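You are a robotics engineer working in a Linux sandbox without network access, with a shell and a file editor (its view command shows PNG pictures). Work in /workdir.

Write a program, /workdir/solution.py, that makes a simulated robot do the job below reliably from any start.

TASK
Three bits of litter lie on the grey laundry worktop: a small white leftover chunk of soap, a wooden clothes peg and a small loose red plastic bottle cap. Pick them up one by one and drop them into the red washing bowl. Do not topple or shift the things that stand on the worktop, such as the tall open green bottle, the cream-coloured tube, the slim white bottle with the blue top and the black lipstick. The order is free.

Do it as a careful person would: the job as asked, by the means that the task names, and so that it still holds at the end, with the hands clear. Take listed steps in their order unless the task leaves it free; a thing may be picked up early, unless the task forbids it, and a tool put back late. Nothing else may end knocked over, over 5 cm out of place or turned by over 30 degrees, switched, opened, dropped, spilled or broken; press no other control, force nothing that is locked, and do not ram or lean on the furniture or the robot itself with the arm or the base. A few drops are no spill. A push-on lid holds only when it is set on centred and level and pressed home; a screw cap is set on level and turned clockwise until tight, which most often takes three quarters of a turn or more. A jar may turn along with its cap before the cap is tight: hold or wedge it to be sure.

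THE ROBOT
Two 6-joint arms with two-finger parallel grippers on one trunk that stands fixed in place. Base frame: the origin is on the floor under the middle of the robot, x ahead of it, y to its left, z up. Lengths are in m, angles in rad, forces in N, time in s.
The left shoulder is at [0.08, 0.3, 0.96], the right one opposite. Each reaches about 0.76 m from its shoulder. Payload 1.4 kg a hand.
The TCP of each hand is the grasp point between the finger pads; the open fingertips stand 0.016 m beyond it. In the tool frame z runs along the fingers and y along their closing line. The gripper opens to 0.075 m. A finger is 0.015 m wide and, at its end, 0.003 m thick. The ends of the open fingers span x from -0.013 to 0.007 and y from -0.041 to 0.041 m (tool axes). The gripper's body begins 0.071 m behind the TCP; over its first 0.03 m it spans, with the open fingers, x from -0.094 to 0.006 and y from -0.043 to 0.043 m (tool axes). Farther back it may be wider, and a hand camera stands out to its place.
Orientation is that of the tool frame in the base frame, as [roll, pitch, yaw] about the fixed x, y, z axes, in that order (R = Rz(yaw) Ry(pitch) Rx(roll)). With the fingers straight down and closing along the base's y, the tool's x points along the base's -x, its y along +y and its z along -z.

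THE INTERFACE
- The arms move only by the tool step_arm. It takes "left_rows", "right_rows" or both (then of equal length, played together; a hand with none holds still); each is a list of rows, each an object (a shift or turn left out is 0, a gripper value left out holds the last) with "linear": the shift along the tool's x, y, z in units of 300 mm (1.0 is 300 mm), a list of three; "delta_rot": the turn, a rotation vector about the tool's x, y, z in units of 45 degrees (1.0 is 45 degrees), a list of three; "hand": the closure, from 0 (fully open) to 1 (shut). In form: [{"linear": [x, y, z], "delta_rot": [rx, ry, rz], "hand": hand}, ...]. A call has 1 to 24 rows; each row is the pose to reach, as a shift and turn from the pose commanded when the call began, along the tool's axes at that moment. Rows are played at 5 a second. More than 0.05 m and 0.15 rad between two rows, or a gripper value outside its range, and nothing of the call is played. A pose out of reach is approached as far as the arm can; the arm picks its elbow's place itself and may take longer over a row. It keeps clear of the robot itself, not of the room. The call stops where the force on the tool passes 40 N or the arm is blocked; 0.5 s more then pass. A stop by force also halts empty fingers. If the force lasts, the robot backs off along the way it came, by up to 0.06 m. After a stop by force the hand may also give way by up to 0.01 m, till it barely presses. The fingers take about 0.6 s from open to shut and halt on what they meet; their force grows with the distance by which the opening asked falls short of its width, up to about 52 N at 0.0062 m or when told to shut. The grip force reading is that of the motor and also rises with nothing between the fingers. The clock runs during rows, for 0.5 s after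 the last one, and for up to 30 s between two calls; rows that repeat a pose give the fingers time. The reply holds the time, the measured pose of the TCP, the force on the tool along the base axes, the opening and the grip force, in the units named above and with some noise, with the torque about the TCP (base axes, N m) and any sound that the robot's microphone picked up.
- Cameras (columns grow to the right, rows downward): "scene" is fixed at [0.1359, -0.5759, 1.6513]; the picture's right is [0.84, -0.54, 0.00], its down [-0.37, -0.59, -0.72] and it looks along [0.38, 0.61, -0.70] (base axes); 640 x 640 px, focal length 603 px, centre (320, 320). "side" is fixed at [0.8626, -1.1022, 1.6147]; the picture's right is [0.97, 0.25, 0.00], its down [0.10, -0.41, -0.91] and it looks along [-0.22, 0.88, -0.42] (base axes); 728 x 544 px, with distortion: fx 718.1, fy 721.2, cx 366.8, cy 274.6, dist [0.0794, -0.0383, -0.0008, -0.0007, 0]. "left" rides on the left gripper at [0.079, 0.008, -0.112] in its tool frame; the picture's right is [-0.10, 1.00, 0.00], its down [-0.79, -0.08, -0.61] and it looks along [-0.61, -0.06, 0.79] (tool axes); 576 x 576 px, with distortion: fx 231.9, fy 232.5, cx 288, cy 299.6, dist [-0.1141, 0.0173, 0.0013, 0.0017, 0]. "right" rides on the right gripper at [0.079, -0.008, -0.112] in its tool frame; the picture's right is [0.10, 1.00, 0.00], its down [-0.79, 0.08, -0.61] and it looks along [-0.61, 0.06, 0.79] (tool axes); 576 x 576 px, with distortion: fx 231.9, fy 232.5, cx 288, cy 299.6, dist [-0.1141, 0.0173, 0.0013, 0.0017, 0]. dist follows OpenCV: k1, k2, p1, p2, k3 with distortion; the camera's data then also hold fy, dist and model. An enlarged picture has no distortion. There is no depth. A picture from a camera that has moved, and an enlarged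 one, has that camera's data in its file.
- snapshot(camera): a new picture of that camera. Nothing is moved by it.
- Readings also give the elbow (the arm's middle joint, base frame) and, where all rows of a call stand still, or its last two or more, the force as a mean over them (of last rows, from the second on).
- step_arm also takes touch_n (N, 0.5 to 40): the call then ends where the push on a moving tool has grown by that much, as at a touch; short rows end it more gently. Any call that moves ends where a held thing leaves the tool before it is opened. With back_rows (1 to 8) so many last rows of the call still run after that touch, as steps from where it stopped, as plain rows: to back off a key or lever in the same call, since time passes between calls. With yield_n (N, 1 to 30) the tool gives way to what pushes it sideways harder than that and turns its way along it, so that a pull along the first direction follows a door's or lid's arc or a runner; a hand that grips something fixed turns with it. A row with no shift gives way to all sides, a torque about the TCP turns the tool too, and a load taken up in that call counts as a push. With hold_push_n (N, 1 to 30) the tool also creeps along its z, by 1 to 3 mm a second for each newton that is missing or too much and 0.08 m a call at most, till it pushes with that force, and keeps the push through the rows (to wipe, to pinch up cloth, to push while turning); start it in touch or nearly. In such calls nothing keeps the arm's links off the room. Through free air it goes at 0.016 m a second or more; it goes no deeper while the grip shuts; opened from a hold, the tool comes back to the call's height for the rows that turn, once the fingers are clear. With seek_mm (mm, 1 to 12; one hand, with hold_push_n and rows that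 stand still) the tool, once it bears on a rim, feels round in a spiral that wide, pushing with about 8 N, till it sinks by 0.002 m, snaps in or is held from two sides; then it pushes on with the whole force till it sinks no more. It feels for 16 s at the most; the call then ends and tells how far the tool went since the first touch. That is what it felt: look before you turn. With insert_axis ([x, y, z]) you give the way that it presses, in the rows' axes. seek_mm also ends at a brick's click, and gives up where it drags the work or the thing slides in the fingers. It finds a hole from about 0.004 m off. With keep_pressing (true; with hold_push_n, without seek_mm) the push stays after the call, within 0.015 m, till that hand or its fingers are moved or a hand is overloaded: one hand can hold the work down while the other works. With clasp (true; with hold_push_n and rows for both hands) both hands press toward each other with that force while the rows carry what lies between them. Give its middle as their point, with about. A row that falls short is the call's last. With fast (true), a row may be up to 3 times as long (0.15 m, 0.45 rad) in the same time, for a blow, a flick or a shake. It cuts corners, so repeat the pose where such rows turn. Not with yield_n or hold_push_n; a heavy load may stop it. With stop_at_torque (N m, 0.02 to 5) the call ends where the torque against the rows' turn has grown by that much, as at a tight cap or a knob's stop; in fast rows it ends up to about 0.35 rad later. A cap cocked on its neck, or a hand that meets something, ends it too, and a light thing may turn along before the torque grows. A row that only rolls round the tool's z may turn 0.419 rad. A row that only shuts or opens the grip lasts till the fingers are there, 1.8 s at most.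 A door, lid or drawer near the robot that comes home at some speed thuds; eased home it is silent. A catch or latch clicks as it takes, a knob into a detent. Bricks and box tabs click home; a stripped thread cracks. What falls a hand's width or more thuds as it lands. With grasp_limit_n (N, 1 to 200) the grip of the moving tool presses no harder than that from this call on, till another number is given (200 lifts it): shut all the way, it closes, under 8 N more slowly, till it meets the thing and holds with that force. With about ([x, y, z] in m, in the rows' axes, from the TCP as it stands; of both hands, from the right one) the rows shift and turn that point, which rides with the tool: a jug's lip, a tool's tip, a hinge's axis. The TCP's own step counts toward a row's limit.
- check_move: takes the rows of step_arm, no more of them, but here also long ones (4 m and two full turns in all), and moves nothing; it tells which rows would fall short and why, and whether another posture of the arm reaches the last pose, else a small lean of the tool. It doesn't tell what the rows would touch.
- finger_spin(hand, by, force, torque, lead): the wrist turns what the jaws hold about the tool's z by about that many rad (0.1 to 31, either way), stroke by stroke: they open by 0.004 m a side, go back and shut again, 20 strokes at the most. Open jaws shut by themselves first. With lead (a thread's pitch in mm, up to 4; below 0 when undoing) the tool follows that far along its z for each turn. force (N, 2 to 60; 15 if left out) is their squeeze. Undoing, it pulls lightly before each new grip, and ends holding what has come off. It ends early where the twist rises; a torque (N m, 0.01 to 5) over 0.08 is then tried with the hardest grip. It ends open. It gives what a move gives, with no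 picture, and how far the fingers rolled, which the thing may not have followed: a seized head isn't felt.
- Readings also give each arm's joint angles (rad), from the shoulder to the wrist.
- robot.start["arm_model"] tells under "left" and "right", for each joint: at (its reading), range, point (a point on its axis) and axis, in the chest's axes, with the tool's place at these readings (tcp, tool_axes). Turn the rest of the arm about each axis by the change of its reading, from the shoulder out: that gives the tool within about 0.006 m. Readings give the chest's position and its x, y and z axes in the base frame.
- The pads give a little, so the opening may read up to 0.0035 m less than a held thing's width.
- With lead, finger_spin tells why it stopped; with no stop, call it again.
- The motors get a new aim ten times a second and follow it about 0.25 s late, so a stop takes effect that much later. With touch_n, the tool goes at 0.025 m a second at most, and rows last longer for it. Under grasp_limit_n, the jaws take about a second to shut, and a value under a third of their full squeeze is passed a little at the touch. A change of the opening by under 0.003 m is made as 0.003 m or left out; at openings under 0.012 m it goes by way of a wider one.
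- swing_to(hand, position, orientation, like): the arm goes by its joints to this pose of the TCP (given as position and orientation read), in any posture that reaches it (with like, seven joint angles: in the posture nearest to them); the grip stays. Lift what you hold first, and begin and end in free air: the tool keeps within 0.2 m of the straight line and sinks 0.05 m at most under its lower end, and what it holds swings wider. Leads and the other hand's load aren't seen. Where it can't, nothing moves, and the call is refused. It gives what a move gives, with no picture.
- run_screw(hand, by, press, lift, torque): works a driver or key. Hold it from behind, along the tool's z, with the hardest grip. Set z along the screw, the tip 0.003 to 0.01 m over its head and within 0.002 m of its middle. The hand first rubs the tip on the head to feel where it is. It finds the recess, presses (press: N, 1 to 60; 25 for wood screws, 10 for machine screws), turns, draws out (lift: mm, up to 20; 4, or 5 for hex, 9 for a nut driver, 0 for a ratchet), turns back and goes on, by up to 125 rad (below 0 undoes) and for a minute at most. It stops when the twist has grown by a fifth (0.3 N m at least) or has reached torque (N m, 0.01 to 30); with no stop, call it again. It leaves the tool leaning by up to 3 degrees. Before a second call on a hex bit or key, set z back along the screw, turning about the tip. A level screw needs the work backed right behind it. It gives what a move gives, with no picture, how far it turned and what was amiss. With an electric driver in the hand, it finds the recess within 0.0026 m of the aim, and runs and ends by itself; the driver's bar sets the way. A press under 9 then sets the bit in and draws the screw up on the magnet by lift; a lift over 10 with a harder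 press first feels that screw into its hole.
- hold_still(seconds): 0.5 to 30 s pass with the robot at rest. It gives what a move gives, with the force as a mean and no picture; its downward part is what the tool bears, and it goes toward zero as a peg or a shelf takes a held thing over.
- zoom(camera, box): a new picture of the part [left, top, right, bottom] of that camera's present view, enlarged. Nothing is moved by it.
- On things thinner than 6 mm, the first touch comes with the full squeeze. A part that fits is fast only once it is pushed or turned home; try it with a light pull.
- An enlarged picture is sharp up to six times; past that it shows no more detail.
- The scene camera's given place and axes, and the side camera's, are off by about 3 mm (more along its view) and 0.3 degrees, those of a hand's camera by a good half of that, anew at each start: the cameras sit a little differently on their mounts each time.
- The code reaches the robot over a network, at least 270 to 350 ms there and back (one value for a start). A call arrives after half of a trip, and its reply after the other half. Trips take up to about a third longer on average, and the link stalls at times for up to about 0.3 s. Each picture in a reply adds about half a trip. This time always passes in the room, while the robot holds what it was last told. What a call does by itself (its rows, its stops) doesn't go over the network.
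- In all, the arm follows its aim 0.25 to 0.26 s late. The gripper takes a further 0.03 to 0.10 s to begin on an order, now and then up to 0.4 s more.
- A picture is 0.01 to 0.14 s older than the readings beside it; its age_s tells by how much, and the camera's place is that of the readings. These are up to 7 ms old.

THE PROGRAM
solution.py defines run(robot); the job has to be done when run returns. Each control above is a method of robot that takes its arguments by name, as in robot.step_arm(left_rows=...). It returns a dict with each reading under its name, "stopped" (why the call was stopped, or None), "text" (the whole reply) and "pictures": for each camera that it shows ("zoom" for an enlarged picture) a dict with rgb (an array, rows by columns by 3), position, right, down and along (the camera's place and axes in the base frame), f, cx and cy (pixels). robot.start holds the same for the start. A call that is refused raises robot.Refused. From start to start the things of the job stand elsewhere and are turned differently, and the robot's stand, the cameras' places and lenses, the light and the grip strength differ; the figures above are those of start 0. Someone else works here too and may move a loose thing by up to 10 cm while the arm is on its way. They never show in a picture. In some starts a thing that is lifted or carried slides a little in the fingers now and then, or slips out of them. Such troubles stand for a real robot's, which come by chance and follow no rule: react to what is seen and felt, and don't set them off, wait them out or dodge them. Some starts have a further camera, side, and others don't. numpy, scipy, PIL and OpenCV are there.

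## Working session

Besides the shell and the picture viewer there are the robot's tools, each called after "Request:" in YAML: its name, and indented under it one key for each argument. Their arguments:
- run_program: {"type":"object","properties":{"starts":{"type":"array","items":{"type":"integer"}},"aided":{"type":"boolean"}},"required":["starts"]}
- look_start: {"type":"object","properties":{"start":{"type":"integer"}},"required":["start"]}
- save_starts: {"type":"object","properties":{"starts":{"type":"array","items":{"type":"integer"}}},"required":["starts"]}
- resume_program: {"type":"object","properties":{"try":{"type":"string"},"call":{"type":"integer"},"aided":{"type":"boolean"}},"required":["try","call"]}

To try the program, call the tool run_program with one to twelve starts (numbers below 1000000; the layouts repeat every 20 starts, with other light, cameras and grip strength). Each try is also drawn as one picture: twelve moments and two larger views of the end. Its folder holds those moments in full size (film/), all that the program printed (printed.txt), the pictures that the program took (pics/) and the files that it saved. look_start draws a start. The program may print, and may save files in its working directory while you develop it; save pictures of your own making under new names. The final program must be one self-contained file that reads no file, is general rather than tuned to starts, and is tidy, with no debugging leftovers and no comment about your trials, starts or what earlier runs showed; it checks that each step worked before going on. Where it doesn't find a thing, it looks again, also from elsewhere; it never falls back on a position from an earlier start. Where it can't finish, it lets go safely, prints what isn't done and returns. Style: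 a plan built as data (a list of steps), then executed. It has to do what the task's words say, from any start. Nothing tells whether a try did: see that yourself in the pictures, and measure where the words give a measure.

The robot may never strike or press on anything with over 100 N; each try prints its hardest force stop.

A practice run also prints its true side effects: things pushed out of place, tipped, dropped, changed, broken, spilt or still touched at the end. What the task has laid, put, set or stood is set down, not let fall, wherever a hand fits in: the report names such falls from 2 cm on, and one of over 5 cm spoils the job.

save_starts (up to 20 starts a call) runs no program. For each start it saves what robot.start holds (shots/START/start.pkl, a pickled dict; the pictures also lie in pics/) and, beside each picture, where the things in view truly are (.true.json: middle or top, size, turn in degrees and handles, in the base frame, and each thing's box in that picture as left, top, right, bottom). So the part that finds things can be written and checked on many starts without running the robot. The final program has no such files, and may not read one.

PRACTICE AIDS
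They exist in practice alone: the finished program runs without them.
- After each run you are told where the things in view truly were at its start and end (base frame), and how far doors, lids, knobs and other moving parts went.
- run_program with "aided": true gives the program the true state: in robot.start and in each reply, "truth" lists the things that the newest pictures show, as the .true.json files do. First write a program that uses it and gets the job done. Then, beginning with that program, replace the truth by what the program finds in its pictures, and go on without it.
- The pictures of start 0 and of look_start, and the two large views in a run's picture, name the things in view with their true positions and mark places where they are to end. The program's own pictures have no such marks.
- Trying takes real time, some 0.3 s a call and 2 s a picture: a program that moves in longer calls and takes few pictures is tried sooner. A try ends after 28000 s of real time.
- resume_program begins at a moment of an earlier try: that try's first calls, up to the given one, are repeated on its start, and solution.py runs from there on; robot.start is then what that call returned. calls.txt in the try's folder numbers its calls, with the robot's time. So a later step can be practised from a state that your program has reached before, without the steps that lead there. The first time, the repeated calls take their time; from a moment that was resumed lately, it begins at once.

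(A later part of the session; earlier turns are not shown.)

```bash
cd /workdir; sed -n 850,1236p solution.py
```

```text
def find_route(arm, room, goal, gap, load=None):
    """A smooth path of joint angles to the goal and whether it has room to spare.

    Bends are tried at random and the best are kept and varied. A load is kept over the worktop.
    """
    start = arm.joints
    shares = np.linspace(0, 1, 31)
    straight = start + np.outer(shares, goal - start)
    waves = np.sin(np.pi * np.outer(shares, [1, 2, 3]))
    ends = room.around(arm, straight[[0, -1]], gap, load) - 0.002
    least = np.minimum(np.minimum(ends[0] + 0.1 * shares, ends[1] + 0.1 * shares[::-1]), 0)
    front = min(room.edge + 0.06, *forward(arm.base, straight[[0, -1]])[0][:, 0])

    def judge(bends):
        paths = np.clip(straight + waves @ bends, np.minimum(JOINT_LOW, start), np.maximum(JOINT_HIGH, start))
        spare = room.around(arm, paths, gap, load)
        tcps, _ = forward(arm.base, paths)
        cost = (np.linalg.norm(np.diff(paths, axis=1), axis=-1).sum(-1)
                + 4 * np.linalg.norm(np.diff(tcps, axis=1), axis=-1).sum(-1)
                + (crowding(spare - 0.012) + 0.5 * straining(arm, paths, 10)).mean(-1)
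                + 20 * np.maximum(least - spare, 0).max(-1) + 30 * np.maximum(0.86 - tcps[..., 2], 0).max(-1))
        if load is not None:
            cost += 60 * np.maximum(front - tcps[..., 0], 0).max(-1)
        clear = np.all(spare >= least, axis=-1)
        return paths, cost + 5 * ~clear, clear

    rng = np.random.default_rng(0)
    best, scatter = np.zeros((1, 3, 6)), np.ones((3, 6)) * [[0.25], [0.12], [0.06]]
    for _ in range(9):
        bends = np.concatenate([best, best.mean(0)[None], best.mean(0) + scatter * rng.normal(size=(90, 3, 6))])
        paths, cost, clear = judge(bends)
        order = np.argsort(cost)
        best = bends[order[:10]]
        scatter = 0.5 * scatter + 0.4 * best.std(0)
    return paths[order[0]], clear[order[0]]


# --------------------------------------------------------------------------- the job

GRIP_FORCE = 20.0
EMPTY_GAP = 0.004
ATTEMPTS = 6  # for each bit of litter
NEAREST_EDGE = 0.45  # where the worktop is taken to begin until the arms are out of the camera's way
HEADROOM = 0.18  # kept over all of the worktop until it is known what stands there
# Joint angles of the left arm; the right arm's are their mirror images.
PARKED = (1.0, 0.04, 1.68, 1.42, 0.0, 0.0)
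LOOKOUTS = ((-0.27, 0.2, 0.85, 1.4, 0.07, -0.1), (-0.35, 0.3, 0.9, 0.8, 0.0, 1.8), (0.1, 0.2, 0.85, 1.4, -0.1, 0.1))
PEEK = (-0.1, 0.54, 0.72, 0.7, 0.0, 1.8)  # into the bowl; the swing counts from its bearing


def posture(arm, joints):
    return np.multiply(joints, 1 if arm.side == "left" else [-1, 1, 1, 1, -1, -1])


class Job:
    """What the robot knows, and the actions of the plan. An action raises Setback if it did not work."""

    def __init__(self, robot):
        self.robot = robot
        self.arms = [Arm(robot, side) for side in BASES]
        self.fixed_cameras = [name for name in ("scene", "side") if name in robot.start["pictures"]]
        self.edge = NEAREST_EDGE
        self.side_pose = None  # the side camera's, once matched to the scene camera
        self.references = []  # the fixed cameras' views of the worktop, to match the hands' pictures to
        self.things = {}  # the places of what is on the worktop
        self.binned = set()  # the litter that the last look into the bowl showed
        self.surveyed = False
        self.setbacks = dict.fromkeys(LITTER, 0)
        self.parked = set()
        self.calibrated = set()
        self.grasp = self.load = None

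    # ---- looking

    def chart(self, view, carrier=None):
        """The view as a chart, less what the arms hide."""
        centres, radii = [], []
        for arm in self.arms:
            balls, sizes = body_balls(arm.base, arm.joints, arm.gap)
            count = FINGERS + len(PALM_BALLS) if arm is carrier else len(sizes)
            centres.extend(balls[:count])
            radii.extend(sizes[:count] + (0.001 if arm is carrier else 0.018))
        return Chart(view, self.edge, (centres, radii))

    def fixed_views(self):
        views = [View(self.robot.snapshot(camera=name)["pictures"][name]) for name in self.fixed_cameras]
        for view in views[1:]:
            if self.side_pose:
                view.position, view.axes = self.side_pose
            elif register(view, views[0], self.edge, (0.008, 0.006)):
                self.side_pose = view.position, view.axes
        return views

    def hand_chart(self, arm):
        """What the hand's camera sees. The arm learns from it where it is, and looks again if surprised."""
        for _ in range(3):
            view, believed = arm.view(), arm.pose[0]
            known = arm in self.calibrated
            doubt = (0.03, 0.007) if known else (0.06, 0.012)
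            if any(register(view, reference, self.edge, doubt) for reference in self.references):
                arm.learn(view)
                self.calibrated.add(arm)
            if not known or np.linalg.norm(arm.pose[0] - believed) < 0.008:
                break
        return self.chart(view, arm)

    def look_out(self, lookout):
        """The charts of both hands from a lookout, one arm after the other."""
        charts = []
        for arm in self.arms:
            self.travel(arm, posture(arm, lookout), FULL_GAP)
            chart = self.hand_chart(arm)
            if arm in self.calibrated:
                charts.append(chart)
            self.park(arm)
        return charts

    def survey(self, name):
        """Find the things, from more and more places while one is missing; returns those that were seen."""
        self.references = self.fixed_views()
        self.edge = find_edge(self.references[0])
        charts = [self.chart(view) for view in self.references]
        known, wanted = self.things, {name, "bowl"} | (set() if self.surveyed else STANDING)
        for count, lookout in enumerate([*LOOKOUTS, None]):
            found = find_things(charts, self.edge, set(KINDS) - self.binned, known)
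            self.things = {**known, **found}
            enough = wanted <= set(found) and self.calibrated == set(self.arms) and count >= self.setbacks[name]
            if enough or lookout is None:
                self.surveyed = True
                return found
            charts += self.look_out(lookout)

    def glance(self, arm, held=None):
        """See whether anything has been moved; returns the hand's chart."""
        charts = [self.hand_chart(arm)] + [self.chart(view) for view in self.fixed_views()]
        self.things.update(find_things(charts, self.edge, set(self.things) - {held}, self.things))
        return charts[0]

    def sight(self, name, chart):
        """The place of a bit of litter in a chart of the hand that is about to take it.

        If the hand sees it only dimly, or keeps missing what the other cameras find, their place stands.
        """
        chart.hidden = chart.unseen.copy()
        for other in self.things.keys() - {name}:
            chart.hide_thing(other, self.things[other])
        kind, before = KINDS[name], self.things[name]
        place = fit(kind, [chart], before.xy)
        if place.score >= 0.85 * kind.sure:
            return place
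        dim = place.score > 0.5 * kind.sure and apart(place, before) < 0.012
        if not dim and self.setbacks[name] < 3:
            raise Setback(f"the {name} is not where it was")
        return before

    def peek(self, arm):
        """Look down into the bowl and note what lies in it."""
        goal = posture(arm, PEEK)
        goal[0] += np.arctan2(*(self.things["bowl"].xy - arm.base[:2])[::-1])
        self.travel(arm, goal, FULL_GAP)
        chart = self.hand_chart(arm)
        bowl = fit(KINDS["bowl"], [chart], self.things["bowl"].xy)
        if bowl.score < KINDS["bowl"].sure:
            raise Setback("the bowl is not where it was")
        self.binned = {name for name, colour in LITTER.items()
                       if name not in self.things and area_in_bowl(chart, bowl, colour) > 2e-4}

    # ---- moving

    def room(self, without=None):
        return Room(self.edge, self.things, without, 0.0 if self.surveyed else HEADROOM)

    def travel(self, arm, goal, opening):
        path, clear = find_route(arm, self.room(), goal, max(opening, arm.gap))
        if not clear:
            raise Setback("there is no free way for the arm")
        self.parked.discard(arm)
        arm.follow(path, opening=opening)

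    def park(self, arm):
        """Take the arm out of the way: first back from the worktop's front, if it hangs below that."""
        if arm not in self.parked:
            tcp, axes = arm.pose
            if tcp[2] < TOP - 0.005 and tcp[0] > 0.27:
                arm.shift(np.array([0.27, tcp[1], tcp[2] + 0.01]), axes, speed=0.12)
            arm.follow(find_route(arm, self.room(), posture(arm, PARKED), arm.gap)[0], speed=0.17)
            self.parked.add(arm)

    def haul(self, goal):
        """Carry the held thing until the arm has these joint angles."""
        name, arm = self.grasp.name, self.grasp.arm
        path, clear = find_route(arm, self.room(name), goal, arm.gap, self.load)
        if not clear:
            raise Setback(f"there is no free way for the {name}")
        arm.follow(path, speed=0.1)
        self.check_hold()

    def check_hold(self):
        if self.grasp.arm.gap < EMPTY_GAP:
            raise Setback(f"the {self.grasp.name} has slipped out of the fingers")

    def set_down(self, tcp, axes):
        """Lower the held thing onto the worktop, with the hand at this pose."""
        arm = self.grasp.arm
        self.haul(arm.solve(tcp - 0.6 * HOVER * axes[:, 2], axes))
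        self.hand_chart(arm)
        arm.shift(tcp, axes, speed=0.04)
        arm.settle(tcp, axes, [0.006, 0.006, 0.002])
        self.load = None

    def let_go(self):
        """Set down what is still held, open the fingers and draw them back along themselves."""
        arm = self.grasp.arm
        if self.load is not None:
            arm.set_fingers(0.0)  # empty fingers shut all the way
            if arm.gap >= EMPTY_GAP:
                self.set_down(self.grasp.tcp, self.grasp.axes)
        if arm not in self.parked:
            arm.set_fingers(max(self.grasp.opening, arm.gap))
            tcp, axes = arm.pose
            missing = HOVER - (tcp[2] - TOP - 0.016) / max(-axes[2, 2], 0.3)
            if missing > 0.01 and tcp[0] > self.edge - 0.04:
                arm.follow(arm.line(tcp - missing * axes[:, 2], axes), speed=0.06)
        self.grasp = self.load = None

    def withdraw(self):
        """Let go and park both arms; False if they can't be. A move that is stopped is planned anew."""
        for attempt in range(4):
            if attempt == 2:  # what is held can't be set down, so the fingers open where they are
                self.load = None
            try:
                if self.grasp:
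                    self.let_go()
                for arm in self.arms:
                    self.park(arm)
                return True
            except Setback as setback:
                print(f"Setback while drawing back: {setback}")
        return False

    def recover(self, name):
        """Draw back after a setback; the thing will be sought anew, each time from more places."""
        drawn_back = self.withdraw()
        self.setbacks[name] += 1
        self.things.pop(name, None)
        return drawn_back

    # ---- the plan's actions

    def locate(self, name):
        """Find this bit of litter, the bowl and what stands about. Litter that isn't there may be in the bowl."""
        for arm in self.arms:
            self.park(arm)
        found = self.survey(name)
        if "bowl" not in found:
            self.things.pop("bowl", None)
            raise Setback("the bowl is not to be seen")
        if name not in found:
            self.things.pop(name, None)
            for arm in self.arms:
                self.peek(arm)
                if name in self.binned:
                    return
                self.park(arm)
            raise Setback(f"the {name} is not to be seen")

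    def choose(self, name):
        """Choose the arm and its grasp; an arm that also reaches the bowl goes first."""
        picks = [find_pick(arm, self.room(name), name, self.things[name]) for arm in self.arms
                 if arm in self.calibrated]
        if not any(picks):
            raise Setback(f"neither hand has room to take the {name}")
        self.grasp = min(filter(None, picks), key=lambda pick: pick[0])[1]

    def approach(self, name):
        """Bring the fingers over the thing, following it if it has been moved."""
        for _ in range(4):
            *_, arm, tcp, axes, opening = self.grasp
            self.travel(arm, arm.solve(tcp - HOVER * axes[:, 2], axes), opening)
            self.things[name] = self.sight(name, self.glance(arm))
            grasp = find_grasp(arm, self.room(name), name, self.things[name], like=axes)
            if grasp is None:
                raise Setback(f"the {arm.side} hand has no room to take the {name}")
            self.grasp = grasp
            if np.linalg.norm(grasp.tcp - tcp) < 0.02 and np.linalg.norm(turn_between(axes, grasp.axes)) < 0.2:
                return
        raise Setback(f"the {name} does not lie still")

    def descend(self, name):
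        """Lower the open fingers around the thing, with a last look halfway."""
        *_, arm, tcp, axes, opening = self.grasp
        arm.shift(tcp - 0.55 * HOVER * axes[:, 2], axes, opening=opening)
        if apart(self.sight(name, self.hand_chart(arm)), self.things[name]) > 0.012:
            raise Setback(f"the {name} has been moved")
        arm.settle(tcp - 0.5 * HOVER * axes[:, 2], axes, [0.003, 0.003, 0.008], tries=2)
        arm.shift(tcp, axes, speed=0.04)
        if np.linalg.norm(arm.settle(tcp, axes, [0.003, 0.003, 0.0012])) > 0.008:
            raise Setback(f"the fingers did not get down around the {name}")

    def grip(self, name):
        arm = self.grasp.arm
        arm.set_fingers(0.0, grasp_limit_n=GRIP_FORCE)
        if not EMPTY_GAP < arm.gap < self.grasp.opening - 0.005:
            raise Setback(f"the fingers shut to {1000 * arm.gap:.0f} mm, so they have not got the {name}")
        self.load = load_balls(name, self.things[name], *arm.pose)

    def lift(self, name):
        arm = self.grasp.arm
        arm.follow(find_lift(arm, self.room(name)), speed=0.06)
        self.check_hold()

    def carry(self, name):
        """Bring the thing over the bowl, and see that the bowl is still there."""
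        arm = self.grasp.arm
        self.glance(arm, held=name)
        for _ in range(3):
            bowl = self.things["bowl"].xy
            drop = find_drop(arm, self.room(name), self.load, self.grasp.opening)
            if drop is None:
                self.hand_over(name)
                raise Setback(f"the {arm.side} hand does not reach the bowl")
            self.haul(drop[1])
            self.glance(arm, held=name)
            if np.linalg.norm(self.things["bowl"].xy - bowl) < 0.015:
                return
        raise Setback("the bowl does not stand still")

    def hand_over(self, name):
        """Set the held thing down within the other arm's reach, if there is such a spot."""
        taker = next(arm for arm in self.arms if arm is not self.grasp.arm)
        spot = find_spot(self.grasp, taker, self.room(name), self.things[name])
        if spot:
            self.set_down(*spot)

    def release(self, name):
        arm = self.grasp.arm
        if np.linalg.norm(carried(self.load, *arm.pose)[0, :2] - self.things["bowl"].xy) > 0.085:
            raise Setback(f"the {name} is not over the bowl")
        self.load = None
        del self.things[name]
        arm.set_fingers(self.grasp.opening)
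        if arm.gap < self.grasp.opening - 0.008:
            raise Setback("the fingers did not open")

    def confirm(self, name):
        arm, self.grasp = self.grasp.arm, None
        self.peek(arm)
        if name not in self.binned:
            raise Setback(f"the {name} does not show in the bowl")


Step = namedtuple("Step", "action thing")
ACTIONS = (Job.locate, Job.choose, Job.approach, Job.descend, Job.grip, Job.lift, Job.carry, Job.release, Job.confirm)


def make_plan(job):
    """The steps for the litter that is not in the bowl yet. A bit that has failed twice waits for the others."""
    left = [thing for thing in LITTER if thing not in job.binned and job.setbacks[thing] < ATTEMPTS]
    left.sort(key=lambda thing: job.setbacks[thing] // 2)
    return [Step(action, thing) for thing in left for action in ACTIONS]


def execute(job, plan):
    """Run the steps up to the first setback and draw back; False if the arms are stuck."""
    for action, thing in plan:
        try:
            if thing not in job.binned:
                action(job, thing)
        except Setback as setback:
            print(f"Setback with the {thing}: {setback}")
            return job.recover(thing)
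    return job.withdraw()


def run(robot):
    job = Job(robot)
    for _ in range(ATTEMPTS * len(LITTER)):
        plan = make_plan(job)
        if not plan or not execute(job, plan):
            break
    for thing in LITTER:
        if thing in job.binned:
            print(f"The {thing} is in the bowl.")
        else:
            print(f"Not done: the {thing} has not been seen in the bowl.")
    if job.parked != set(job.arms):
        print("Not done: an arm could not be drawn back.")
```

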